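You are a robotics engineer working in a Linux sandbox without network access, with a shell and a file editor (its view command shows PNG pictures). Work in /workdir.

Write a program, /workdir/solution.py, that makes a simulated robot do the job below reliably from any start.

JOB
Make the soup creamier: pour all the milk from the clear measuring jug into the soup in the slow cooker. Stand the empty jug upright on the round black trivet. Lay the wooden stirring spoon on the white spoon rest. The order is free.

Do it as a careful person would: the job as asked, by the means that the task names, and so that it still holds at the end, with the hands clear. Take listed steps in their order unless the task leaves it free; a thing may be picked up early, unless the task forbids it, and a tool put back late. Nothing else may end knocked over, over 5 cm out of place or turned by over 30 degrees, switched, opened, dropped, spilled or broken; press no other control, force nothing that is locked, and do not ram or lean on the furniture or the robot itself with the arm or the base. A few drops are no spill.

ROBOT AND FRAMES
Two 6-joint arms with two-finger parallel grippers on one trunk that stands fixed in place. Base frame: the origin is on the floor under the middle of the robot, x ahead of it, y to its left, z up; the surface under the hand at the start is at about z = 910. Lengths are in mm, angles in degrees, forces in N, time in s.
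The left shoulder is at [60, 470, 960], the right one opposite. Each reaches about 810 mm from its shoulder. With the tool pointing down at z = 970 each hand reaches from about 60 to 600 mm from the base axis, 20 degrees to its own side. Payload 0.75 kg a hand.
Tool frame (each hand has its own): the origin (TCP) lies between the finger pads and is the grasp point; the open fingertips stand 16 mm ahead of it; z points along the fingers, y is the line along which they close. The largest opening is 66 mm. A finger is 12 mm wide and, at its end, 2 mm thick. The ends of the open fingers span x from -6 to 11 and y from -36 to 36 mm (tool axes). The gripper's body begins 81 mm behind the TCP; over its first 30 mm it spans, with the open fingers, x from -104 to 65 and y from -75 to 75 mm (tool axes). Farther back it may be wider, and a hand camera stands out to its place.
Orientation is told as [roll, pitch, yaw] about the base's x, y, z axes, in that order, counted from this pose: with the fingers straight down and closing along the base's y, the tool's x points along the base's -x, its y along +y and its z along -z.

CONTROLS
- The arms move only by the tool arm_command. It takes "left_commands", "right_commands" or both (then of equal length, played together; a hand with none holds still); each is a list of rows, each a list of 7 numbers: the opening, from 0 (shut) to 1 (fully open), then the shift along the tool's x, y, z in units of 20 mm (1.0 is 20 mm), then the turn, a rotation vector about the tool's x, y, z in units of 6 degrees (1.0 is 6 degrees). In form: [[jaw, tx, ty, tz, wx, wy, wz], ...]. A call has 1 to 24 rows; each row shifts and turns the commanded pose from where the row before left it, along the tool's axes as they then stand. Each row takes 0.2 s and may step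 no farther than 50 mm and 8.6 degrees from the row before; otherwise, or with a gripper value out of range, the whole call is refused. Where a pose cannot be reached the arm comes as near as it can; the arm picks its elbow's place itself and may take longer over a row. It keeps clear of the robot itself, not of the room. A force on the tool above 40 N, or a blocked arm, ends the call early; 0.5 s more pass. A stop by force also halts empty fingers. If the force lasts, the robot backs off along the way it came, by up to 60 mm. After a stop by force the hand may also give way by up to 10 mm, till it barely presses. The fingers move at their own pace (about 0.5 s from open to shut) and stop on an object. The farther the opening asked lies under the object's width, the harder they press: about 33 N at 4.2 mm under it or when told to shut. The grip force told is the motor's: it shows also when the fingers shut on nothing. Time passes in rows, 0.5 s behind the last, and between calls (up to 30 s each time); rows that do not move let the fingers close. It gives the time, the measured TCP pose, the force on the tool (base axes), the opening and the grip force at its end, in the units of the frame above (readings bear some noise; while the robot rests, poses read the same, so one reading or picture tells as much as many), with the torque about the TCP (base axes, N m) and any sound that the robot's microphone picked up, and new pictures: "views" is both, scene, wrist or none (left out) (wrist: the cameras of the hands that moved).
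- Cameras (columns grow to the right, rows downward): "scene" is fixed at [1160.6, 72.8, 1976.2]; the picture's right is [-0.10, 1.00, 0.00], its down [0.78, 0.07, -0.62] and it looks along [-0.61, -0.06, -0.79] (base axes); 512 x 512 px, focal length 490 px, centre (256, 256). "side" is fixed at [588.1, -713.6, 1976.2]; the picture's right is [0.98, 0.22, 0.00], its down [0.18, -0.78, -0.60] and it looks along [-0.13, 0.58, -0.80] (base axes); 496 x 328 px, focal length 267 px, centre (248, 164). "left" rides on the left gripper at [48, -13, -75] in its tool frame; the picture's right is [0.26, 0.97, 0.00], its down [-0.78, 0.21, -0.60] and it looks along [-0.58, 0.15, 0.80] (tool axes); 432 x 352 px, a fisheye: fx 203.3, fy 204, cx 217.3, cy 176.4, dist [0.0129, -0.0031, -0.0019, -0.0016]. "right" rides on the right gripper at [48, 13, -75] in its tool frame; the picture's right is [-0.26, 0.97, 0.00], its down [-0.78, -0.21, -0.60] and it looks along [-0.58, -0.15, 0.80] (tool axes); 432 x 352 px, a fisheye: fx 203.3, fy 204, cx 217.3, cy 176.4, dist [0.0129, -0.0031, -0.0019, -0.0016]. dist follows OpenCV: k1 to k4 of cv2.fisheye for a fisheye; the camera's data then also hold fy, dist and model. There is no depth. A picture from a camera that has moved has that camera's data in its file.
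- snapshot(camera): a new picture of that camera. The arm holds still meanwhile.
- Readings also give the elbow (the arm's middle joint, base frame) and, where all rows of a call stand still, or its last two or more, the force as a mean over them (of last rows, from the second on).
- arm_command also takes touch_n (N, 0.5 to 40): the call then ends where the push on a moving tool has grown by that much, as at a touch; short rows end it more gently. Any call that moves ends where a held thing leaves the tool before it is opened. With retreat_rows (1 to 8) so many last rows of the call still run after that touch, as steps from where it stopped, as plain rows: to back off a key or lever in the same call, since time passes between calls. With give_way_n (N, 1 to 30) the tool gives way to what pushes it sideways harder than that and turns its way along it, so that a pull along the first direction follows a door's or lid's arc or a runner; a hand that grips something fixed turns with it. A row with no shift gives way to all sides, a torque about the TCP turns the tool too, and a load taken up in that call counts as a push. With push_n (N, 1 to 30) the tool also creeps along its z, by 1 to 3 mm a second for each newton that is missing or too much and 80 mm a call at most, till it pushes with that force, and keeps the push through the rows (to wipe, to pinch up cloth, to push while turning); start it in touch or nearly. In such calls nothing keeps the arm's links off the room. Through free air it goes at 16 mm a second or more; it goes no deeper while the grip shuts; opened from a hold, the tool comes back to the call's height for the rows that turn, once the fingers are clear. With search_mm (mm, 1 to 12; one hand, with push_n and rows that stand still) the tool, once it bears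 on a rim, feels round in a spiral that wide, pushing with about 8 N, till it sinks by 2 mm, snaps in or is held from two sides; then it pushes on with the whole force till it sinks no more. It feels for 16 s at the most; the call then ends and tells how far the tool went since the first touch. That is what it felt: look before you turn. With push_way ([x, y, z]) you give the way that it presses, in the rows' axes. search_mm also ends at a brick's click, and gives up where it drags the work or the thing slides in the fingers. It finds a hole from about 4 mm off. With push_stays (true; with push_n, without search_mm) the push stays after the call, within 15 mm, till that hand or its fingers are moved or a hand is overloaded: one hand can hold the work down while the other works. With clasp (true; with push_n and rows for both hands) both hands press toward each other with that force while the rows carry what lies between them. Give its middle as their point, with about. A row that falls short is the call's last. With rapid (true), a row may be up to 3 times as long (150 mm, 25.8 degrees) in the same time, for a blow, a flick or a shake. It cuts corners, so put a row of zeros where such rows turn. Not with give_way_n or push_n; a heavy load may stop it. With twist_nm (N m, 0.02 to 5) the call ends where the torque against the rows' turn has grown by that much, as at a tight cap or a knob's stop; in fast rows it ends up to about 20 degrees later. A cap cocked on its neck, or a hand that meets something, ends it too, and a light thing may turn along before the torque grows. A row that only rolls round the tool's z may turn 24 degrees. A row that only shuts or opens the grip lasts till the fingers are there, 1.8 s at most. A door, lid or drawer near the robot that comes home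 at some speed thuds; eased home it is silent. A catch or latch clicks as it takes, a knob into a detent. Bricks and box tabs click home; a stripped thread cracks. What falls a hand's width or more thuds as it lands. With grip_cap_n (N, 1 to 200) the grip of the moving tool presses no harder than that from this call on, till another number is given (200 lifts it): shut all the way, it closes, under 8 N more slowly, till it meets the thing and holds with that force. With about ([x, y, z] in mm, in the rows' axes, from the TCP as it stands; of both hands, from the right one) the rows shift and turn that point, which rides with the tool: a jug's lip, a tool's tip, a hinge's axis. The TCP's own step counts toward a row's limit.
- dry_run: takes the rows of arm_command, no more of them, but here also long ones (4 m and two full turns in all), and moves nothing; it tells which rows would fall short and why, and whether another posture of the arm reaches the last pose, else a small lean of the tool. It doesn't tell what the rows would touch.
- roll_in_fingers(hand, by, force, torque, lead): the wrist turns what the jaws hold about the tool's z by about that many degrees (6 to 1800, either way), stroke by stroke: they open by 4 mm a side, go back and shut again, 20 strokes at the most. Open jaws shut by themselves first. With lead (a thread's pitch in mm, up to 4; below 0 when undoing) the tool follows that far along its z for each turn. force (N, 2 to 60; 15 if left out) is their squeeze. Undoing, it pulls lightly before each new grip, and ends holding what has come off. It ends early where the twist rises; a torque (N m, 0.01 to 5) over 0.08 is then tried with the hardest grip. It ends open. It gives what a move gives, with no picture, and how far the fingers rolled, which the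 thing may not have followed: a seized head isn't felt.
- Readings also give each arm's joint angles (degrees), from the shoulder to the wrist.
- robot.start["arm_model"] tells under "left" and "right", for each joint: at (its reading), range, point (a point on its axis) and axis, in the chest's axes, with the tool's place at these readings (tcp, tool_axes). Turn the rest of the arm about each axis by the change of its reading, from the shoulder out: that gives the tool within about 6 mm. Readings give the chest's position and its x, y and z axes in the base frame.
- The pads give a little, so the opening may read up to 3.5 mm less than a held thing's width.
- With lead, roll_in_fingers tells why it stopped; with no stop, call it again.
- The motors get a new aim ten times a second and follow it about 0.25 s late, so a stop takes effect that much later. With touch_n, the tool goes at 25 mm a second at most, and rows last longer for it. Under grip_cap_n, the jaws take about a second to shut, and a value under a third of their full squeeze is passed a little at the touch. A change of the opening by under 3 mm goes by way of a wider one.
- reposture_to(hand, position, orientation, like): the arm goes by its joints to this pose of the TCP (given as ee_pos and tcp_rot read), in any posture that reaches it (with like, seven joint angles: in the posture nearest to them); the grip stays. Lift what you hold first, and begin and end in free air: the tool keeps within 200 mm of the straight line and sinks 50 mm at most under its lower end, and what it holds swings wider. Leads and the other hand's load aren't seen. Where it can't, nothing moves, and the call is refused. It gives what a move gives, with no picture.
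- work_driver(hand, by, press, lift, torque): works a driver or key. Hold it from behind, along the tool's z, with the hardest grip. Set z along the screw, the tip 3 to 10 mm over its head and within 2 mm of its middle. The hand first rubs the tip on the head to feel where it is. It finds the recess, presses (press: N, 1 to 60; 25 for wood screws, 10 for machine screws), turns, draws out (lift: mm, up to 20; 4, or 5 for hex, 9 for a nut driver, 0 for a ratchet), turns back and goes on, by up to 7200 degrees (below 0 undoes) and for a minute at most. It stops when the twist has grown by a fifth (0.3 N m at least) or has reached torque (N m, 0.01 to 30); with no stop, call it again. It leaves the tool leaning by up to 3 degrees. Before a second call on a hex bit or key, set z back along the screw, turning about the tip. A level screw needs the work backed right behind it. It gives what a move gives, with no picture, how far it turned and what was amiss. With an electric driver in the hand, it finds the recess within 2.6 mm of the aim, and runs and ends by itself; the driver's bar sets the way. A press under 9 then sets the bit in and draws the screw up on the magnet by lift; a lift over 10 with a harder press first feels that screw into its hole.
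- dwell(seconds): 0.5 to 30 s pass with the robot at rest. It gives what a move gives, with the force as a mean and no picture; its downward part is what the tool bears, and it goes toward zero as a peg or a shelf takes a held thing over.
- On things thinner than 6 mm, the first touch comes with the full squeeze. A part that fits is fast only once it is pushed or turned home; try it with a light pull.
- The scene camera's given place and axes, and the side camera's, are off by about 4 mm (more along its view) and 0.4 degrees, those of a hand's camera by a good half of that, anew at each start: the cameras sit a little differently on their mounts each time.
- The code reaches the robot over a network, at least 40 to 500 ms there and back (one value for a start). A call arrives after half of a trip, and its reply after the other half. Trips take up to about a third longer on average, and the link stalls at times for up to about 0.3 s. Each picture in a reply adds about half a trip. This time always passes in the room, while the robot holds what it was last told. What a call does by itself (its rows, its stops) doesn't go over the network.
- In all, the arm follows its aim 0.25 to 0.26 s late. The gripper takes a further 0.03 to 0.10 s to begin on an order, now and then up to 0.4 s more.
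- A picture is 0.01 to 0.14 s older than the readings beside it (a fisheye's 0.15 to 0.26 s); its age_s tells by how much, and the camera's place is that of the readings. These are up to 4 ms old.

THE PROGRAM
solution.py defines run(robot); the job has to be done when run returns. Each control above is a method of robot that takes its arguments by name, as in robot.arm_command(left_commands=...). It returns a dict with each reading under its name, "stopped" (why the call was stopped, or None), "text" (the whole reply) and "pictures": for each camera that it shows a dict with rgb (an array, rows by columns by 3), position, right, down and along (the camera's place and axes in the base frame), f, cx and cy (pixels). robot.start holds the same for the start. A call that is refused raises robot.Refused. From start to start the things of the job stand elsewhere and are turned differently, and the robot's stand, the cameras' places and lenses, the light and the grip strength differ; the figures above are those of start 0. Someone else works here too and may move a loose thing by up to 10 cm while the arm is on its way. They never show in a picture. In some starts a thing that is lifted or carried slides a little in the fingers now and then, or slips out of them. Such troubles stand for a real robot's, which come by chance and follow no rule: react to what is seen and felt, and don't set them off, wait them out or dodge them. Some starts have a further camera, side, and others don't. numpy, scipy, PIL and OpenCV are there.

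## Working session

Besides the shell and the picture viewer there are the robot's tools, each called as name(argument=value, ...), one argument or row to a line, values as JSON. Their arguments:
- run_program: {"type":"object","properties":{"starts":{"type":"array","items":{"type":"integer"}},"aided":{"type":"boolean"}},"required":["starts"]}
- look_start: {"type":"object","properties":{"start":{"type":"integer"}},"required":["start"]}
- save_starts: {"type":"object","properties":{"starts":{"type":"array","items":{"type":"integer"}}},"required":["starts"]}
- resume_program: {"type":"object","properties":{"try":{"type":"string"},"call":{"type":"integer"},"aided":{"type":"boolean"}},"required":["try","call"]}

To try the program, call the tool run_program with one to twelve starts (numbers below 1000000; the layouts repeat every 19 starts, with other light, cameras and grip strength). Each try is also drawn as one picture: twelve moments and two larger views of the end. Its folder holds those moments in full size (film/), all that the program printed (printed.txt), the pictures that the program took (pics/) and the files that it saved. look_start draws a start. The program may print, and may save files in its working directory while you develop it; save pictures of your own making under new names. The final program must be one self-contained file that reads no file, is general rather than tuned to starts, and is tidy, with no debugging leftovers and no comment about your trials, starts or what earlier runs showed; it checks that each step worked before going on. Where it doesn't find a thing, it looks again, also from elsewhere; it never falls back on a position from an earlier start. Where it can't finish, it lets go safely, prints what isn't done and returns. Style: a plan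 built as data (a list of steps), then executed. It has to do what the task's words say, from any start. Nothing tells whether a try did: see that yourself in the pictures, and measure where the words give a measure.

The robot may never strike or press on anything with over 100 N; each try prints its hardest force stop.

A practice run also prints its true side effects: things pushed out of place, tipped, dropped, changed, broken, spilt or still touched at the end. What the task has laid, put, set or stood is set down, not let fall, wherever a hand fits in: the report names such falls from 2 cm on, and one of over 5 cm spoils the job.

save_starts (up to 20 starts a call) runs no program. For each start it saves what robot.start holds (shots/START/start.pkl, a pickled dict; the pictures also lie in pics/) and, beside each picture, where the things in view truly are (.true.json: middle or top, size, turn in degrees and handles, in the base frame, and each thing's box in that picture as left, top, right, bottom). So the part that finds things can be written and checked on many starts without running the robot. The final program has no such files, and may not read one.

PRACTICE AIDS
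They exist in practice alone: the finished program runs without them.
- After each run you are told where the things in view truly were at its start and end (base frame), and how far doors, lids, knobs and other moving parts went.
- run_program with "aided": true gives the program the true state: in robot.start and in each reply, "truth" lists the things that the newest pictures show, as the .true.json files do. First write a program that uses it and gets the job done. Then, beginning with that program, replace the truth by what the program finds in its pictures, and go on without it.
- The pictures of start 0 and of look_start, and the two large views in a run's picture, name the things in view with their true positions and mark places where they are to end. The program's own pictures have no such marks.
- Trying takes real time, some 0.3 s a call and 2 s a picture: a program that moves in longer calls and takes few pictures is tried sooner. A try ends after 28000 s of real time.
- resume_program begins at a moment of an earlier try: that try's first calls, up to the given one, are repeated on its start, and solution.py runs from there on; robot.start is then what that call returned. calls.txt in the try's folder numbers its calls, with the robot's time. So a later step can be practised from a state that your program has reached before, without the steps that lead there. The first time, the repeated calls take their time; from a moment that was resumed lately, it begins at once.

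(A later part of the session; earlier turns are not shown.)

```bash
cd /workdir && for s in 3 5 1; do echo "#### $s"; grep -v SHORT runs/012_start$s/printed.txt | cut -c1-230 | awk '!seen[$0]++' | head -75; done | head -240
```

```text
#### 3
== find_rest
   #1 scene search spoon rest [ 494.1 -334.2  913.   -89.7   -0.2   -0. ] merit 0.90 fit 0.90 shown 1.00 col 0.98 true [ 484. -317.  925.] yaw -90.0 tilt 10 z [902.0, 948.0]
   #2 side search spoon rest [ 493.9 -322.3  912.5  -91.3   -0.1    0.1] merit 0.99 fit 0.99 shown 1.00 col 0.98 true [ 484. -317.  925.] yaw -90.0 tilt 10 z [902.0, 948.0]
   right move t 7 [ 405.8 -323.4 1146.1] err [-2.6 -1.1 -1.3] F [-11.5, -6.4, -8.3] w 65.7 q [ 28.  -7.  83. -10.  86.  27.]   
   #3 right spot spoon rest [ 497.1 -317.7  904.1  -89.5    2.4   -1.9] merit 0.94 fit 0.94 shown 1.00 col 0.96 true [ 484. -317.  925.] yaw -90.0 tilt 10 z [902.0, 948.0]
== pick_up_spoon
   #4 scene search wooden spoon [ 359.3 -317.7  914.9   90.1   -0.4   -0. ] merit 0.91 fit 0.91 shown 1.00 col 0.98 true [ 349. -300.  917.] yaw 90.0 tilt 3 z [909.0, 925.0]
   #5 side search wooden spoon [ 354.9 -307.5  912.7   90.6   -0.1    0.2] merit 0.85 fit 0.85 shown 1.00 col 0.97 true [ 349. -300.  917.] yaw 90.0 tilt 3 z [909.0, 925.0]
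   right move t 16 [ 276.  -313.5 1146.9] err [ 2.2  4.2 -2.9] F [7.7, 7.3, 7.3] w 65.7 q [ 47. -25. 100. -15.  92.  45.]   
   #6 right spot wooden spoon [ 358.2 -299.   915.    90.7    5.7   -0.9] merit 0.93 fit 0.93 shown 1.00 col 0.90 true [ 349. -300.  917.] yaw 90.0 tilt 3 z [909.0, 925.0]
   right move t 22 [ 355.3 -230.6 1059.9] err [-2.  -2.6 -1.1] F [-11.1, -8.7, -5.7] w 41.9 q [ 39.   4.  85.  -0.  92. 128.]   
   #7 right track wooden spoon [ 350.2 -299.1  912.4   88.2    3.5   -0.2] merit 0.94 fit 0.94 shown 1.00 col 0.94 true [ 349. -300.  917.] yaw 90.0 tilt 3 z [909.0, 925.0]
   right move t 28 [ 352.1 -265.2  957.9] err [ 1.   1.1 -7.6] F [13.6, 9.0, 0.8] w 41.9 q [ 34.   2. 107.   3.  70. 124.]   
   #8 right track wooden spoon [ 348.8 -304.6  910.4   88.     2.5   -0.8] merit 0.97 fit 0.97 shown 0.83 col 0.93 true [ 349. -300.  917.] yaw 90.0 tilt 3 z [909.0, 925.0]
   lower to 913.0
   right lower t 34 [ 349.2 -271.   952.4] err [ 2.1  0.  -0.6] F [5.1, 3.6, 5.0] w 41.9 q [ 34.   0. 111.   2.  66. 125.]   
   right lower t 35 [ 349.2 -271.   949.7] err [2.1 0.  0.7] F [4.6, 2.6, 4.7] w 41.9 q [ 34.   0. 111.   2.  66. 125.]   
   right lower t 36 [ 348.6 -271.6  946.7] err [ 1.5 -0.6  1.7] F [3.5, 3.9, 6.1] w 41.9 q [ 34.   0. 112.   2.  65. 125.]   
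   right lower t 37 [ 348.7 -271.5  944.8] err [ 1.6 -0.5  3.8] F [2.9, 2.6, 6.1] w 41.9 q [ 34.   0. 112.   2.  64. 125.]   
   right lower t 38 [ 348.6 -271.5  941.5] err [ 1.5 -0.5  4.5] F [0.8, 1.1, 5.9] w 41.9 q [ 34.   1. 113.   2.  63. 125.]   
   right lower t 39 [ 349.4 -270.8  937.4] err [2.3 0.2 4.4] F [1.6, 0.3, 6.6] w 41.9 q [ 34.   1. 113.   2.  62. 125.]   
   right lower t 40 [ 348.6 -271.7  932.9] err [ 1.5 -0.7  3.9] F [1.3, 1.2, 6.3] w 41.9 q [ 34.   1. 114.   2.  62. 125.]   
   right lower t 41 [ 348.5 -271.7  929. ] err [ 1.4 -0.7  4. ] F [1.0, 0.5, 6.6] w 41.9 q [ 34.   2. 114.   2.  61. 125.]   
   right lower t 42 [ 349.1 -271.1  928.4] err [ 2.  -0.1  7.4] F [3.7, 1.5, 19.1] w 42.7 q [ 34.   2. 114.   2.  60. 125.]   
   right lower t 43 [ 350.  -270.5  928.5] err [ 2.9  0.5 11.5] F [3.7, 0.6, 24.1] w 42.7 q [ 34.   2. 114.   2.  60. 125.]   
   right lower t 44 [ 349.6 -270.7  928.6] err [2.5 0.3 6.6] F [-2.6, -1.6, 10.8] w 42.1 q [ 34.   2. 114.   2.  60. 125.]   
   #9 right track wooden spoon [ 348.1 -305.2  909.8   88.1    2.3   -1. ] merit 0.92 fit 0.92 shown 0.81 col 0.90 true [ 349. -300.  917.] yaw 90.0 tilt 3 z [909.0, 925.0]
   right grasped t 49 [ 349.  -270.8  928.6] err [1.9 0.2 6.6] F [1.3, 0.5, 12.5] w 22.5 q [ 34.   2. 114.   2.  60. 125.]  true [ 350. -300.  917.] yaw 90.0 tilt 4 z [909.0, 925.0] 
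   right move t 52 [ 347.8 -271.  1030.2] err [  0.7   0.  -11.8] F [1.6, 1.6, -9.2] w 22.5 q [ 34.  -2.  99.   2.  82. 126.]  true [ 348. -300. 1019.] yaw 90.0 tilt 2 z [1008.0, 1030.0] 
== lay_spoon
   #10 scene search spoon rest [ 494.1 -334.1  913.   -89.7   -0.2   -0. ] merit 0.90 fit 0.90 shown 1.00 col 0.98 true [ 484. -317.  925.] yaw -90.0 tilt 10 z [902.0, 948.0]
   #11 side search spoon rest [ 493.9 -322.3  912.5  -91.3   -0.1    0.1] merit 0.99 fit 0.99 shown 1.00 col 0.97 true [ 484. -317.  925.] yaw -90.0 tilt 10 z [902.0, 948.0]
   right move t 64 [ 392.3 -341.5 1050. ] err [-1.   0.9  0.1] F [-13.4, -5.1, -7.6] w 22.5 q [ 22.   0.  91.  -1.  90. -66.]  true [ 392. -317. 1039.] yaw -90.0 tilt 6 z [1029.0, 1049.0] 
   #12 right track wooden spoon [ 394.6 -307.5 1033.6  -91.7   -0.4   -0.1] merit 0.76 fit 0.93 shown 0.49 col 0.86 true [ 392. -317. 1039.] yaw -90.0 tilt 6 z [1030.0, 1049.0]
   #12 right spot spoon rest [ 490.9 -319.3  902.3  -90.2    0.3   -0.8] merit 0.55 fit 0.95 shown 0.34 col 0.98 true [ 484. -317.  925.] yaw -90.0 tilt 10 z [902.0, 948.0]
   right move t 68 [ 488.2 -361.9 1108.7] err [-2.   2.3 -0.2] F [-21.3, -5.1, -13.2] w 22.5 q [ 15.  20.  52.  -1. 109. -74.]  true [ 488. -336. 1098.] yaw -90.0 tilt 6 z [1088.0, 1109.0] 
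   #13 right track wooden spoon [ 491.8 -323.6 1090.4  -91.6   -0.    -0.5] merit 0.76 fit 0.91 shown 0.50 col 0.88 true [ 488. -336. 1099.] yaw -90.0 tilt 6 z [1088.0, 1109.0]
   #13 right spot spoon rest [ 386.5 -317.   909.6  -79.5    0.6   -0.6] merit 0.37 fit 0.38 shown 0.59 col 0.94 true [ 484. -317.  925.] yaw -90.0 tilt 10 z [902.0, 948.0]
   right move t 73 [ 398.9 -355.9 1045. ] err [ 6.5  1.6 -6.9] F [15.9, 4.4, 4.9] w 22.5 q [ 19.   2.  90.  -1.  91. -71.]  true [ 397. -331. 1034.] yaw -88.0 tilt 8 z [1023.0, 1045.0] 
   #14 right track wooden spoon [ 398.5 -321.5 1027.9  -89.9   -0.7    1.2] merit 0.69 fit 0.85 shown 0.49 col 0.86 true [ 396. -331. 1034.] yaw -88.0 tilt 8 z [1023.0, 1045.0]
   #14 right spot spoon rest [ 488.3 -313.9  899.1  -83.1    0.4    0.3] merit 0.51 fit 0.98 shown 0.31 col 0.99 true [ 484. -317.  925.] yaw -90.0 tilt 10 z [902.0, 948.0]
   right move t 77 [ 490.3 -371.6 1108.9] err [-0.4  2.8 -0.5] F [-19.5, -4.7, -12.8] w 22.5 q [ 13.  21.  52.  -1. 110. -77.]  true [ 489. -346. 1099.] yaw -88.0 tilt 7 z [1087.0, 1110.0] 
   #15 right track wooden spoon [ 494.4 -328.1 1085.9  -89.6    0.8   -0.2] merit 0.80 fit 0.91 shown 0.53 col 0.86 true [ 490. -346. 1099.] yaw -88.0 tilt 7 z [1088.0, 1110.0]
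   #15 right spot spoon rest [ 654.5 -395.7  909.3  166.6   -0.7   -0.4] merit 0.43 fit 0.43 shown 0.75 col 0.91 true [ 484. -317.  925.] yaw -90.0 tilt 10 z [902.0, 948.0]
   right move t 82 [ 398.9 -344.3 1040.5] err [ 4.9  1.5 -7.8] F [16.2, 6.3, 3.5] w 22.5 q [ 21.   4.  90.  -2.  92. -69.]  true [ 397. -320. 1029.] yaw -88.0 tilt 9 z [1015.0, 1044.0] 
   #16 right track wooden spoon [ 397.3 -310.5 1024.8  -89.8   -0.6    1.6] merit 0.65 fit 0.80 shown 0.49 col 0.82 true [ 396. -320. 1029.] yaw -88.0 tilt 8 z [1015.0, 1043.0]
   #16 right spot spoon rest [ 490.2 -314.4  895.5  -83.6    0.2    0. ] merit 0.53 fit 0.98 shown 0.32 col 0.99 true [ 484. -317.  925.] yaw -90.0 tilt 10 z [902.0, 948.0]
   right move t 86 [ 487.1 -366.9 1106.7] err [ 0.4  2.  -1.6] F [-20.0, -4.7, -13.6] w 22.5 q [ 14.  21.  52.  -2. 110. -76.]  true [ 485. -342. 1096.] yaw -88.0 tilt 7 z [1085.0, 1107.0] 
   #17 right track wooden spoon [ 490.9 -315.3 1079.2  -89.9    0.4    3.5] merit 0.78 fit 0.79 shown 0.59 col 0.84 true [ 486. -342. 1097.] yaw -88.0 tilt 7 z [1086.0, 1108.0]
   #17 right spot spoon rest [ 669.4 -396.   898.6  166.9   -0.     1.4] merit 0.39 fit 0.39 shown 0.82 col 0.91 true [ 484. -317.  925.] yaw -90.0 tilt 10 z [902.0, 948.0]
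lay spoon: the spoon rest is not to be found
== draw_back
   #18 scene search spoon rest [ 494.  -334.   912.3  -90.    -0.2    0. ] merit 0.77 fit 0.77 shown 1.00 col 0.86 true [ 484. -317.  925.] yaw -90.0 tilt 10 z [902.0, 948.0]
   #19 side search spoon rest [ 493.9 -322.4  912.5  -91.3   -0.1    0.1] merit 0.99 fit 0.99 shown 1.00 col 0.97 true [ 484. -317.  925.] yaw -90.0 tilt 10 z [902.0, 948.0]
   right move t 94 [ 394.6 -349.2 1050.8] err [ 4.7  1.1 -5.9] F [15.6, 6.0, 4.7] w 22.5 q [ 21.   2.  89.  -2.  93. -68.]  true [ 394. -325. 1039.] yaw -90.0 tilt 8 z [1024.0, 1054.0] 
   #20 right track wooden spoon [ 398.4 -303.2 1018.4  -91.3    0.9    2.9] merit 0.71 fit 0.71 shown 0.64 col 0.88 true [ 393. -325. 1039.] yaw -90.0 tilt 9 z [1024.0, 1054.0]
   #20 right spot spoon rest [ 489.6 -319.7  904.4  -90.3    0.4   -0.2] merit 0.47 fit 0.94 shown 0.30 col 0.98 true [ 484. -317.  925.] yaw -90.0 tilt 10 z [902.0, 948.0]
   right move t 98 [ 481.  -370.1 1115.7] err [-1.4  2.6 -1. ] F [-20.0, -4.4, -12.9] w 22.5 q [ 14.  20.  52.  -2. 111. -75.]  true [ 480. -345. 1105.] yaw -90.0 tilt 7 z [1093.0, 1116.0] 
   #21 right track wooden spoon [ 487.5 -316.4 1084.8  -91.1    1.3   -0.9] merit 0.61 fit 0.61 shown 0.76 col 0.86 true [ 481. -345. 1105.] yaw -90.0 tilt 7 z [1094.0, 1116.0]
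   #21 right spot spoon rest [ 377.4 -315.5  919.2   87.5   -0.9    0.5] merit 0.60 fit 0.63 shown 0.58 col 0.81 true [ 484. -317.  925.] yaw -90.0 tilt 10 z [902.0, 948.0]
   right move t 109 [ 473.3 -287.2 1110.8] err [  5.9   2.5 -12.6] F [16.7, 6.2, 8.6] w 22.5 q [ 23.  20.  52.   1. 106. 116.]  true [ 473. -315. 1100.] yaw 89.0 tilt 3 z [1088.0, 1112.0] 
   #22 right track wooden spoon [ 471.8 -321.3 1093.9   87.4    0.3   -1. ] merit 0.73 fit 0.90 shown 0.49 col 0.86 true [ 472. -315. 1100.] yaw 89.0 tilt 3 z [1088.0, 1112.0]
   #22 right spot spoon rest [ 376.3 -280.   917.2   84.8   -0.1   -0.5] merit 0.43 fit 0.69 shown 0.38 col 0.60 true [ 484. -317.  925.] yaw -90.0 tilt 10 z [902.0, 948.0]
   right move t 120 [ 398.1 -351.2 1040.2] err [ 4.1  2.4 -8.9] F [15.6, 6.2, 4.6] w 22.5 q [ 20.   1.  93.  -1.  88. -70.]  true [ 397. -326. 1029.] yaw -88.0 tilt 6 z [1019.0, 1039.0] 
   #23 right track wooden spoon [ 398.7 -317.8 1023.7  -90.2   -0.4    0. ] merit 0.71 fit 0.87 shown 0.49 col 0.89 true [ 396. -327. 1029.] yaw -88.0 tilt 6 z [1019.0, 1039.0]
   #23 right spot spoon rest [ 487.4 -314.   899.4  -81.1    1.8    0.5] merit 0.53 fit 0.88 shown 0.36 col 1.00 true [ 484. -317.  925.] yaw -90.0 tilt 10 z [902.0, 948.0]
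   right move t 124 [ 492.9 -370.2 1107.6] err [-2.2  2.3 -0.8] F [-20.1, -3.4, -12.7] w 22.5 q [ 14.  21.  53.  -1. 108. -77.]  true [ 492. -345. 1097.] yaw -88.0 tilt 6 z [1086.0, 1108.0] 
   #24 right track wooden spoon [ 494.9 -335.9 1091.3  -90.1   -0.1   -0.9] merit 0.77 fit 0.95 shown 0.49 col 0.89 true [ 492. -345. 1097.] yaw -88.0 tilt 6 z [1086.0, 1109.0]
   #24 right spot spoon rest [ 388.3 -319.2  913.2  -77.1   -0.2    0.3] merit 0.40 fit 0.40 shown 0.63 col 0.92 true [ 484. -317.  925.] yaw -90.0 tilt 10 z [902.0, 948.0]
   right move t 129 [ 400.8 -336.7 1030.7] err [ 4.4  0.6 -9.7] F [15.6, 5.6, 3.8] w 22.5 q [ 22.   4.  91.  -1.  89. -69.]  true [ 399. -312. 1020.] yaw -88.0 tilt 8 z [1009.0, 1031.0] 
   #25 right track wooden spoon [ 400.2 -302.6 1013.3  -89.7   -1.     1.8] merit 0.69 fit 0.86 shown 0.49 col 0.85 true [ 398. -312. 1019.] yaw -88.0 tilt 8 z [1008.0, 1031.0]
   #25 right spot spoon rest [ 489.9 -314.3  895.4  -83.3    0.4   -0.1] merit 0.57 fit 0.94 shown 0.37 col 0.99 true [ 484. -317.  925.] yaw -90.0 tilt 10 z [902.0, 948.0]
   right move t 133 [ 493.8 -358.1 1099. ] err [-0.8  2.2 -1.4] F [-20.8, -5.1, -11.7] w 22.5 q [ 15.  21.  53.  -1. 107. -76.]  true [ 492. -333. 1089.] yaw -88.0 tilt 6 z [1077.0, 1100.0] 
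   #26 right track wooden spoon [ 495.2 -323.4 1082.7  -89.6    0.    -0.3] merit 0.81 fit 0.98 shown 0.49 col 0.90 true [ 493. -333. 1089.] yaw -88.0 tilt 6 z [1078.0, 1101.0]
   #26 right spot spoon rest [ 666.  -395.5  900.4  166.4    0.4    0.9] merit 0.41 fit 0.41 shown 0.79 col 0.91 true [ 484. -317.  925.] yaw -90.0 tilt 10 z [902.0, 948.0]
#### 5
== find_rest
   #1 scene search spoon rest [ 495.2 -414.8  911.5  -95.8   -0.1    0. ] merit 0.96 fit 0.96 shown 1.00 col 0.96 true [ 488. -404.  925.] yaw -95.0 tilt 7 z [904.0, 945.0]
   #2 side search spoon rest [ 492.6 -417.5  911.7  -94.8   -0.2   -0. ] merit 0.89 fit 0.89 shown 1.00 col 0.99 true [ 488. -404.  925.] yaw -95.0 tilt 7 z [904.0, 945.0]
   right move t 5 [ 406.7 -415.5 1146.1] err [-3.  -0.7 -0.4] F [-10.9, -3.2, -8.2] w 65.8 q [ 11. -12.  89.  -4.  84.  11.]   
   #3 right spot spoon rest [ 498.3 -417.9  909.   -94.1   -1.3   -5. ] merit 0.95 fit 0.95 shown 1.00 col 0.98 true [ 488. -404.  925.] yaw -95.0 tilt 7 z [904.0, 945.0]
== pick_up_spoon
   #4 scene search wooden spoon [ 335.1 -416.1  913.4   79.8   -0.2    0.2] merit 0.83 fit 0.83 shown 1.00 col 0.95 true [ 329. -405.  917.] yaw 80.0 tilt 1 z [910.0, 923.0]
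   #5 side search wooden spoon [ 332.6 -424.8  910.4   80.4    0.1   -0. ] merit 0.93 fit 0.93 shown 1.00 col 0.97 true [ 329. -405.  917.] yaw 80.0 tilt 1 z [910.0, 923.0]
   right move t 12 [ 250.4 -423.9 1145.9] err [3.3 0.9 0.6] F [8.9, 1.5, 9.4] w 65.8 q [ 21. -40. 110.  -7.  92.  20.]   
   #6 right spot wooden spoon [ 337.3 -416.9  919.4   81.2    2.2   -5.5] merit 0.96 fit 0.96 shown 1.00 col 0.77 true [ 329. -405.  917.] yaw 80.0 tilt 1 z [910.0, 923.0]
   right move t 18 [ 345.1 -347.2 1066. ] err [-3.1 -0.5  0.6] F [-12.7, -4.6, -8.3] w 42.1 q [ 24.  -9.  99.  -0.  90. 122.]   
   #7 right track wooden spoon [ 335.4 -404.4  917.2   79.8    2.3    0.5] merit 0.96 fit 0.96 shown 0.93 col 0.90 true [ 329. -405.  917.] yaw 80.0 tilt 1 z [910.0, 923.0]
   right move t 22 [ 343.5 -369.7  973.1] err [1.2 1.3 3.6] F [2.6, 2.2, 6.4] w 42.1 q [ 18.  -9. 117.   2.  72. 118.]   
   #8 right track wooden spoon [ 330.8 -406.   914.2   80.2    1.1    0.6] merit 0.97 fit 0.97 shown 0.83 col 0.89 true [ 329. -405.  917.] yaw 80.0 tilt 1 z [910.0, 923.0]
   lower to 915.8
   right lower t 26 [ 337.  -371.   952.4] err [ 1.9 -0.1  5.7] F [1.2, -0.5, 6.6] w 42.1 q [ 19.  -8. 120.   1.  68. 118.]   
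   right lower t 27 [ 336.7 -371.1  948.1] err [ 1.6 -0.2  5.4] F [1.8, 0.6, 7.5] w 42.1 q [ 19.  -8. 121.   1.  67. 118.]   
   right lower t 28 [ 336.6 -370.9  944.4] err [ 1.5 -0.   5.7] F [1.3, -1.3, 6.8] w 42.1 q [ 19.  -8. 121.   1.  66. 118.]   
   right lower t 29 [ 337.1 -370.5  940.1] err [2.  0.4 5.4] F [2.7, -0.6, 7.6] w 42.1 q [ 19.  -7. 122.   1.  65. 118.]   
   right lower t 29 [ 337.2 -370.4  936.3] err [2.1 0.5 5.6] F [1.7, 0.6, 7.1] w 42.1 q [ 19.  -7. 122.   1.  64. 118.]   
   right lower t 30 [ 337.4 -370.4  932.2] err [2.3 0.5 5.5] F [2.7, 0.7, 7.3] w 42.1 q [ 19.  -6. 123.   1.  64. 118.]   
   right lower t 31 [ 337.5 -370.2  928.3] err [2.4 0.7 5.6] F [2.7, -0.3, 9.9] w 42.1 q [ 19.  -6. 123.   1.  63. 118.]   
   right lower t 32 [ 338.6 -370.2  928.1] err [3.5 0.7 9.4] F [6.2, 1.7, 21.5] w 41.2 q [ 19.  -6. 123.   1.  62. 119.]   
   right lower t 32 [ 340.5 -369.7  927.6] err [ 5.4  1.2 12.9] F [4.9, 0.8, 28.1] w 41.0 q [ 19.  -6. 123.   1.  62. 119.]   
   right lower t 33 [ 339.9 -369.7  927.8] err [4.8 1.2 8.1] F [1.9, 0.1, 15.2] w 41.5 q [ 19.  -6. 123.   1.  62. 119.]   
   #9 right track wooden spoon [ 330.9 -403.4  913.9   81.     0.8    0.8] merit 0.94 fit 0.94 shown 0.80 col 0.88 true [ 331. -404.  917.] yaw 81.0 tilt 1 z [910.0, 923.0]
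< truncated lines 104-120 >
...ilt 6 z [905.0, 944.0]
   right move t 68 [ 404.4 -112.7 1040.6] err [ 1.8 -2.6 -3. ] F [-17.5, -19.5, -10.6] w 22.0 q [ 46.  29.  51.   1.  99. -79.]  true [ 388.  -96. 1032.] yaw -55.0 tilt 7 z [1015.0, 1049.0] 
   #17 right track wooden spoon [ 378.3  -65.8 1016.3  -55.3   -0.4    1.8] merit 0.72 fit 0.78 shown 0.55 col 0.90 true [ 387.  -95. 1032.] yaw -55.0 tilt 7 z [1015.0, 1049.0]
   #17 right spot spoon rest [535.2 -45.6 919.1 -52.2   0.7  -3.1] merit 0.47 fit 0.47 shown 0.66 col 0.94 true [ 489. -403.  925.] yaw -97.0 tilt 6 z [905.0, 944.0]
   right move t 72 [ 436.2 -210.2 1083.7] err [  3.    4.2 -19.9] F [2.4, 2.3, -6.4] w 22.0 q [ 34.  23.  54.   1. 105. -90.]  true [ 419. -192. 1075.] yaw -55.0 tilt 9 z [1055.0, 1095.0] 
   #18 right track wooden spoon [ 422.8 -178.2 1051.   -56.5   -5.1   -1.2] merit 0.58 fit 0.58 shown 0.76 col 0.93 true [ 418. -192. 1076.] yaw -55.0 tilt 9 z [1056.0, 1096.0]
   #18 right spot spoon rest [747.5 -61.3 913.2 -94.7   0.1  -0.5] merit 0.74 fit 0.74 shown 0.69 col 0.94 true [ 489. -403.  925.] yaw -97.0 tilt 6 z [905.0, 944.0]
   SOUND heard: thud
   right move t 1346 [ 500.2 -197.8 1088.3] err [0. 0. 0.] F [2.9, 1.6, 1.0] w 0.1 q [ 31.  45.  13.   2. 120. -84.] stopped in row 2 (right hand): the held thing left the tool; the commanded pose is now the measured one  
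lay spoon: the wooden spoon slipped out of the right hand
   right move t 1351 [ 398.6 -262.1 1171.4] err [ 2.3  2.7 -6.8] F [17.7, 11.3, 11.3] w 35.9 q [ 31.  12.  52.   2. 114. -84.]   
   right move t 1355 [ 301.8 -471.8 1156.8] err [ 1.4 -1.  -1.5] F [13.0, 0.6, 10.9] w 66.1 q [ -1. -19.  91.   1. 108.  -1.]   
   #19 scene search spoon rest [ 494.6 -413.8  911.2  -96.8   -0.1   -0. ] merit 0.96 fit 0.96 shown 1.00 col 0.96 true [ 488. -403.  925.] yaw -96.0 tilt 6 z [905.0, 944.0]
   #20 side search spoon rest [ 492.1 -415.5  912.   -95.4   -0.2   -0. ] merit 0.91 fit 0.91 shown 1.00 col 1.00 true [ 488. -403.  925.] yaw -96.0 tilt 6 z [905.0, 944.0]
   right move t 1360 [ 401.3 -417.9 1147.7] err [-7.8 -4.1  1.5] F [-11.0, -3.5, -10.1] w 66.1 q [ 10. -14.  90.  -3.  84.  11.]   
   #21 right spot spoon rest [ 496.8 -416.4  911.4  -94.6   -0.8   -5.3] merit 0.93 fit 0.93 shown 1.00 col 0.98 true [ 488. -403.  925.] yaw -96.0 tilt 6 z [905.0, 944.0]
   #22 scene search wooden spoon [ 502.2 -162.4  911.7  -67.2   -0.     0.1] merit 0.77 fit 0.77 shown 1.00 col 0.90 true [ 503. -162.  917.] yaw -67.0 tilt 2 z [910.0, 924.0]
   #23 side search wooden spoon [ 507.2 -175.7  911.5  -67.7   -0.2   -0.1] merit 0.86 fit 0.86 shown 1.00 col 0.96 true [ 503. -162.  917.] yaw -67.0 tilt 2 z [910.0, 924.0]
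   right move t 1368 [ 417.3 -181.2 1151.6] err [-4.4 -5.5  5.2] F [-13.2, -14.6, -14.6] w 66.1 q [ 45.  12.  58. -14.  94.  42.]   
   #24 right spot wooden spoon [ 510.2 -149.4  917.4  -70.5   -5.6   -1.2] merit 0.96 fit 0.96 shown 1.00 col 0.70 true [ 503. -162.  917.] yaw -67.0 tilt 2 z [910.0, 924.0]
   right move t 1380 [ 525.3 -216.8 1058.8] err [0. 0. 0.] F [-0.1, 1.0, -5.2] w 41.9 q [ 28.  49.  13.   0. 118. -77.]   
   #25 right track wooden spoon [ 517.7 -146.8  907.2  -69.7   -3.1    1.8] merit 0.83 fit 0.83 shown 1.00 col 0.92 true [ 503. -162.  917.] yaw -67.0 tilt 2 z [910.0, 924.0]
   right move t 1388 [ 531.6 -179.5  961.1] err [-0.2 -1.7  1.6] F [-26.5, -17.8, -8.5] w 41.9 q [ 32.  51.  28.  -2. 104. -78.]   
   #26 right track wooden spoon [ 507.9 -152.3  913.1  -68.4   -4.6    0.8] merit 0.96 fit 0.96 shown 0.71 col 0.89 true [ 503. -162.  917.] yaw -67.0 tilt 2 z [910.0, 924.0]
   lower to 916.5
   right lower t 1392 [ 521.5 -182.1  953. ] err [  1.4  -1.3 -19.3] F [31.7, 20.3, 6.4] w 41.9 q [ 33.  45.  40.  -4.  97. -79.]   
   right lower t 1393 [ 521.6 -182.1  949. ] err [  1.5  -1.3 -19.3] F [32.5, 20.5, 5.4] w 41.9 q [ 33.  45.  41.  -4.  96. -79.]   
   right lower t 1394 [ 521.5 -182.   944.7] err [  1.4  -1.2 -19.6] F [31.3, 19.8, 4.8] w 41.9 q [ 33.  45.  42.  -4.  96. -79.]   
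   right lower t 1394 [ 521.7 -182.   941.7] err [  1.6  -1.2 -18.6] F [27.1, 17.1, 4.0] w 41.9 q [ 33.  45.  43.  -4.  95. -79.]   
   right lower t 1395 [ 521.1 -182.3  936.6] err [  1.   -1.5 -19.7] F [31.0, 19.6, 3.9] w 41.9 q [ 33.  45.  44.  -4.  94. -79.]   
   right lower t 1396 [ 521.3 -182.2  932. ] err [  1.2  -1.4 -20.3] F [30.0, 18.9, 4.0] w 41.9 q [ 33.  45.  45.  -4.  93. -79.]   
   right lower t 1397 [ 520.8 -182.2  929.2] err [  0.7  -1.4 -19.1] F [29.4, 19.1, 4.4] w 41.9 q [ 33.  45.  46.  -4.  92. -79.]   
   right lower t 1398 [ 520.8 -182.1  929. ] err [  0.7  -1.3 -15.3] F [28.5, 18.3, 3.4] w 41.9 q [ 33.  44.  47.  -4.  92. -79.]   
#### 1
== find_rest
   #1 scene search spoon rest [ 596.2 -333.4  909.8  -88.9   -0.     0. ] merit 0.92 fit 0.92 shown 1.00 col 0.97 true [ 595. -327.  925.] yaw -89.0 tilt 10 z [901.0, 948.0]
   #2 side search spoon rest [ 590.7 -318.7  911.   -87.6   -0.2    0.1] merit 0.95 fit 0.95 shown 1.00 col 0.97 true [ 595. -327.  925.] yaw -89.0 tilt 10 z [901.0, 948.0]
   right move t 7 [ 502.6 -320.8 1143.4] err [-2.6 -2.1 -2.6] F [-18.2, -8.1, -12.3] w 65.9 q [22. 12. 61. -7. 89. 20.]   
   #3 right spot spoon rest [ 600.1 -346.8  903.2  -87.6   -0.8   -0.8] merit 0.93 fit 0.93 shown 1.00 col 0.95 true [ 595. -327.  925.] yaw -89.0 tilt 10 z [901.0, 948.0]
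== pick_up_spoon
   #4 scene search wooden spoon [ 448.5 -306.3  910.9   90.4    0.     0.1] merit 0.85 fit 0.85 shown 1.00 col 0.96 true [ 449. -300.  917.] yaw 90.0 tilt 3 z [909.0, 925.0]
   #5 side search wooden spoon [ 447.2 -296.5  911.9   89.6    0.    -0.1] merit 0.90 fit 0.90 shown 1.00 col 0.97 true [ 449. -300.  917.] yaw 90.0 tilt 3 z [909.0, 925.0]
   right move t 15 [ 367.1 -291.3 1139.3] err [ 5.4  5.2 -7.6] F [12.8, 7.2, 8.8] w 65.9 q [ 37. -10.  88. -12.  86.  36.]   
   #6 right spot wooden spoon [ 455.8 -321.5  918.3   90.9    1.6   -0.2] merit 0.88 fit 0.88 shown 1.00 col 0.92 true [ 449. -300.  917.] yaw 90.0 tilt 3 z [909.0, 925.0]
   right move t 21 [ 455.  -250.1 1063.8] err [ 0.3  0.4 -0.5] F [-19.3, -9.8, -10.6] w 41.7 q [ 29.  19.  63.  -1.  98. 118.]   
   #7 right track wooden spoon [ 452.  -313.8  918.5   88.7   -0.8    0.1] merit 0.90 fit 0.90 shown 0.95 col 0.94 true [ 449. -300.  917.] yaw 90.0 tilt 3 z [909.0, 925.0]
   right move t 24 [ 453.5 -274.8  957. ] err [  0.6   2.3 -12. ] F [17.5, 8.9, 2.1] w 41.7 q [ 27.  19.  84.  -1.  79. 118.]   
   #8 right track wooden spoon [ 451.2 -310.   916.2   89.5   -1.5   -0.9] merit 0.96 fit 0.96 shown 0.81 col 0.92 true [ 449. -300.  917.] yaw 90.0 tilt 3 z [909.0, 925.0]
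   lower to 916.3
   right lower t 29 [ 450.8 -273.   954.2] err [ 1.9 -0.4 -8.6] F [14.9, 7.3, 3.0] w 41.7 q [ 28.  17.  87.  -2.  75. 118.]   
   right lower t 30 [ 450.9 -272.8  951.7] err [ 2.  -0.2 -7.1] F [14.4, 6.1, 3.1] w 41.7 q [ 28.  17.  88.  -2.  74. 118.]   
   right lower t 30 [ 450.5 -273.   948.9] err [ 1.6 -0.4 -5.9] F [13.6, 5.9, 3.9] w 41.7 q [ 28.  17.  88.  -2.  74. 118.]   
   right lower t 31 [ 450.2 -273.1  945.7] err [ 1.3 -0.5 -5.1] F [11.4, 5.0, 4.6] w 41.7 q [ 28.  17.  89.  -2.  73. 118.]   
   right lower t 32 [ 450.2 -273.3  943.1] err [ 1.3 -0.7 -3.7] F [10.3, 4.7, 4.5] w 41.7 q [ 28.  17.  90.  -2.  72. 119.]   
   right lower t 33 [ 450.  -273.1  940.8] err [ 1.1 -0.5 -2. ] F [8.6, 3.2, 4.3] w 41.7 q [ 28.  17.  90.  -2.  71. 119.]   
   right lower t 34 [ 450.6 -272.9  938.5] err [ 1.7 -0.3 -0.3] F [7.0, 3.6, 4.8] w 41.7 q [ 28.  17.  91.  -2.  70. 119.]   
   right lower t 34 [ 450.8 -272.8  937.1] err [ 1.9 -0.2  2.3] F [4.7, 2.1, 6.0] w 41.7 q [ 28.  17.  91.  -2.  70. 119.]   
   right lower t 35 [ 451.2 -272.6  935.2] err [ 2.3 -0.   4.4] F [2.4, 1.7, 7.8] w 41.7 q [ 28.  17.  91.  -2.  69. 119.]   
   right lower t 36 [ 450.7 -272.8  931.4] err [ 1.8 -0.2  4.6] F [3.8, 1.5, 7.2] w 41.7 q [ 28.  17.  92.  -2.  69. 119.]   
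   right lower t 37 [ 451.2 -272.6  927.6] err [ 2.3 -0.   4.8] F [3.4, 2.0, 7.4] w 41.7 q [ 28.  18.  92.  -2.  68. 119.]   
   right lower t 38 [ 451.5 -272.3  926.7] err [2.6 0.3 7.9] F [4.2, 2.2, 14.4] w 41.9 q [ 28.  18.  92.  -2.  68. 119.]   
   right lower t 38 [ 452.9 -271.9  926.9] err [ 4.   0.7 12.1] F [9.0, 5.1, 21.9] w 42.4 q [ 28.  18.  92.  -2.  67. 119.]   
   right lower t 39 [ 452.7 -272.   926.9] err [3.8 0.6 7.1] F [3.8, 2.5, 12.7] w 42.2 q [ 28.  18.  92.  -2.  67. 119.]   
   #9 right track wooden spoon [ 450.9 -308.8  914.6   89.9   -2.    -0.5] merit 0.91 fit 0.91 shown 0.81 col 0.89 true [ 449. -300.  917.] yaw 90.0 tilt 3 z [909.0, 925.0]
   right grasped t 43 [ 452.1 -272.1  926.5] err [3.2 0.5 6.7] F [7.3, 3.3, 14.5] w 22.1 q [ 28.  18.  92.  -2.  67. 119.]  true [ 451. -300.  917.] yaw 90.0 tilt 4 z [909.0, 925.0] 
   right move t 46 [ 449.7 -272.3 1021.3] err [  0.8   0.3 -18.5] F [-1.2, 0.6, -10.1] w 22.1 q [ 28.  16.  77.  -2.  88. 118.]  true [ 449. -301. 1012.] yaw 91.0 tilt 1 z [1002.0, 1022.0] 
== lay_spoon
   #10 scene search spoon rest [ 596.2 -333.4  909.9  -88.9   -0.     0. ] merit 0.91 fit 0.91 shown 1.00 col 0.97 true [ 595. -327.  925.] yaw -89.0 tilt 10 z [901.0, 948.0]
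   #11 side search spoon rest [ 590.6 -318.6  911.1  -87.7   -0.2    0. ] merit 0.95 fit 0.95 shown 1.00 col 0.97 true [ 595. -327.  925.] yaw -89.0 tilt 10 z [901.0, 948.0]
   right move t 56 [ 489.1 -339.  1042.9] err [-1.1  0.9 -1.4] F [-21.5, -5.9, -10.6] w 22.1 q [ 17.  21.  65.  -1.  98. -74.]  true [ 486. -309. 1035.] yaw -87.0 tilt 6 z [1014.0, 1055.0] 
   #12 right track wooden spoon [ 491.5 -291.1 1017.6  -87.5    2.2    1.1] merit 0.73 fit 0.79 shown 0.56 col 0.83 true [ 486. -309. 1035.] yaw -87.0 tilt 6 z [1014.0, 1055.0]
   #12 right spot spoon rest [ 602.2 -341.2  898.5  -87.8   -3.5   -0.7] merit 0.67 fit 0.81 shown 0.50 col 0.96 true [ 595. -327.  925.] yaw -89.0 tilt 10 z [901.0, 948.0]
   right move t 64 [ 598.8 -346.   947.9] err [ -2.   -1.5 -12.1] F [29.9, 8.8, 2.7] w 22.1 q [ 14.  52.  29.  -2. 104. -78.]  true [ 595. -317.  936.] yaw -87.0 tilt 5 z [924.0, 948.0] 
   #13 right track wooden spoon [ 604.6 -296.1  936.2  -87.    -0.6   -3.1] merit 0.77 fit 0.82 shown 0.56 col 0.85 true [ 599. -316.  951.] yaw -87.0 tilt 4 z [938.0, 964.0]
   #13 right track spoon rest [ 606.5 -340.1  905.1  -87.9   -4.8   -0.1] merit 0.10 fit 0.53 shown 0.33 col 0.22 true [ 595. -327.  925.] yaw -88.0 tilt 10 z [902.0, 947.0]
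lay spoon: the spoon rest is no longer where it was
== draw_back
   #14 scene search spoon rest [ 833.9  -74.3  910.4 -100.2    0.    -0. ] merit 0.50 fit 0.50 shown 1.00 col 0.97 true [ 595. -327.  925.] yaw -88.0 tilt 10 z [902.0, 947.0]
   #15 side search spoon rest [ 649.4  -73.5  908.7 -174.1    0.     0. ] merit 0.65 fit 0.65 shown 1.00 col 0.99 true [ 595. -327.  925.] yaw -88.0 tilt 10 z [902.0, 947.0]
   right move t 72 [ 433.6 -149.1 1041.5] err [  0.8  -3.8 -11.6] F [23.6, 18.1, 9.5] w 22.1 q [39. 28. 53.  4. 98. 34.]  true [ 461. -145. 1033.] yaw -173.0 tilt 8 z [1016.0, 1050.0] 
   #16 right track wooden spoon [ 468.4 -145.1 1027.7 -175.    -0.4    2.4] merit 0.71 fit 0.92 shown 0.46 col 0.76 true [ 461. -144. 1033.] yaw -174.0 tilt 8 z [1016.0, 1050.0]
   #16 right spot spoon rest [ 457.7 -301.1  907.8   80.8    0.9   -0.4] merit 0.32 fit 0.32 shown 0.71 col 0.62 true [ 595. -327.  925.] yaw -88.0 tilt 10 z [902.0, 947.0]
   SOUND heard: thud
   right move t 2288 [ 489.3 -142.1 1047.2] err [0. 0. 0.] F [-3.9, -2.7, -2.4] w 0.1 q [ 36.  49.  14.   5. 115.  33.] stopped in row 2 (right hand): the held thing left the tool; the commanded pose is now the measured one  
lay spoon: the wooden spoon slipped out of the right hand
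   right move t 2294 [ 409.5 -207.8 1130. ] err [ 2.9  4.1 -6.9] F [20.5, 15.1, 12.1] w 36.0 q [ 35.  18.  52.   5. 109.  31.]   
   right move t 2297 [ 304.  -471.7 1154.9] err [ 3.7 -1.5 -3.2] F [12.1, 0.0, 9.2] w 65.9 q [ -1. -19.  91.   1. 108.  -1.]   
   #17 scene search spoon rest [ 596.5 -334.1  909.5  -88.5   -0.     0. ] merit 0.91 fit 0.91 shown 1.00 col 0.97 true [ 595. -327.  925.] yaw -88.0 tilt 10 z [902.0, 947.0]
   #18 side search spoon rest [ 590.8 -318.7  911.5  -87.3   -0.2    0. ] merit 0.95 fit 0.95 shown 1.00 col 0.97 true [ 595. -327.  925.] yaw -88.0 tilt 10 z [902.0, 947.0]
   right move t 2304 [ 498.2 -323.1 1148.7] err [-7.1 -4.4  2.3] F [-17.4, -7.7, -11.2] w 65.9 q [21. 10. 61. -7. 90. 20.]   
   #19 right spot spoon rest [ 597.7 -345.6  907.4  -86.6    0.     0.1] merit 0.92 fit 0.92 shown 1.00 col 0.94 true [ 595. -327.  925.] yaw -88.0 tilt 10 z [902.0, 947.0]
   #20 scene search wooden spoon [ 508.9 -156.9  913.6  179.9    0.1    0.1] merit 0.90 fit 0.90 shown 1.00 col 0.93 true [ 510. -151.  917.] yaw -180.0 tilt 2 z [910.0, 924.0]
   #21 side search wooden spoon [ 509.2 -146.6  911.6 -179.6   -0.1   -0. ] merit 0.85 fit 0.85 shown 1.00 col 0.95 true [ 510. -151.  917.] yaw -180.0 tilt 2 z [910.0, 924.0]
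   right move t 2313 [ 415.3 -166.  1151.7] err [-4.3 -5.8  3.2] F [-14.0, -17.0, -16.1] w 65.9 q [ 47.  15.  55. -14.  96.  43.]   
   #22 right spot wooden spoon [ 523.1 -164.1  918.9  178.2   -0.9    0.5] merit 0.96 fit 0.96 shown 0.88 col 0.77 true [ 510. -151.  917.] yaw -180.0 tilt 2 z [910.0, 924.0]
   right move t 2317 [ 448.2 -164.4 1070.3] err [-4.  -2.6  5.4] F [-22.4, -17.1, -14.9] w 42.0 q [ 38.  30.  44.  -0. 105.  40.]   
   #23 right track wooden spoon [ 518.8 -161.7  917.5  178.6   -1.1    1.3] merit 0.93 fit 0.93 shown 0.96 col 0.86 true [ 510. -151.  917.] yaw -180.0 tilt 2 z [910.0, 924.0]
   right move t 2321 [ 481.5 -162.   980. ] err [-2.5 -2.1 10.7] F [2.9, 4.0, 7.2] w 42.0 q [36. 36. 52.  0. 93. 38.]   
   #24 right track wooden spoon [ 518.  -155.9  914.7  179.3   -2.1    1. ] merit 0.96 fit 0.96 shown 0.81 col 0.82 true [ 510. -151.  917.] yaw -180.0 tilt 2 z [910.0, 924.0]
   right lower t 2329 [ 482.7 -153.9  955.8] err [-2.  -1.5  8. ] F [-8.4, -6.6, 0.7] w 42.0 q [37. 39. 51. -1. 92. 38.]   
   right lower t 2330 [ 483.6 -153.1  954.1] err [-1.1 -0.7 10.3] F [-1.9, -2.2, 4.4] w 42.0 q [37. 39. 51. -1. 92. 38.]   
   right lower t 2331 [ 484.2 -152.9  949.6] err [-0.5 -0.5  9.8] F [6.3, 2.6, 7.9] w 42.0 q [37. 39. 52. -1. 91. 38.]   
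   right lower t 2332 [ 483.7 -152.9  945.5] err [-1.  -0.5  9.7] F [5.1, 3.5, 5.3] w 42.0 q [37. 39. 53. -1. 90. 38.]   
   right lower t 2333 [ 483.8 -152.9  941.2] err [-0.9 -0.5  9.4] F [5.7, 3.3, 5.7] w 42.0 q [37. 39. 54. -1. 89. 38.]   
   right lower t 2333 [ 484.  -152.6  937.8] err [-0.7 -0.2 10. ] F [5.1, 3.4, 6.7] w 42.0 q [37. 39. 54. -1. 88. 38.]   
   right lower t 2334 [ 483.6 -153.3  931.8] err [-1.1 -0.9  8. ] F [6.4, 5.4, 6.2] w 42.0 q [37. 39. 55. -1. 87. 38.]   
   right lower t 2335 [ 483.6 -153.3  928.5] err [-1.1 -0.9  8.7] F [5.2, 3.6, 6.0] w 42.0 q [37. 39. 56. -1. 87. 38.]   
   right lower t 2336 [ 484.4 -152.7  925.6] err [-0.3 -0.3  9.8] F [4.4, 3.2, 7.9] w 42.2 q [37. 40. 56. -1. 86. 38.]   
   right lower t 2337 [ 484.6 -152.7  925.4] err [-0.1 -0.3 13.6] F [14.9, 12.5, 18.2] w 42.4 q [37. 39. 56. -1. 86. 38.]   
```

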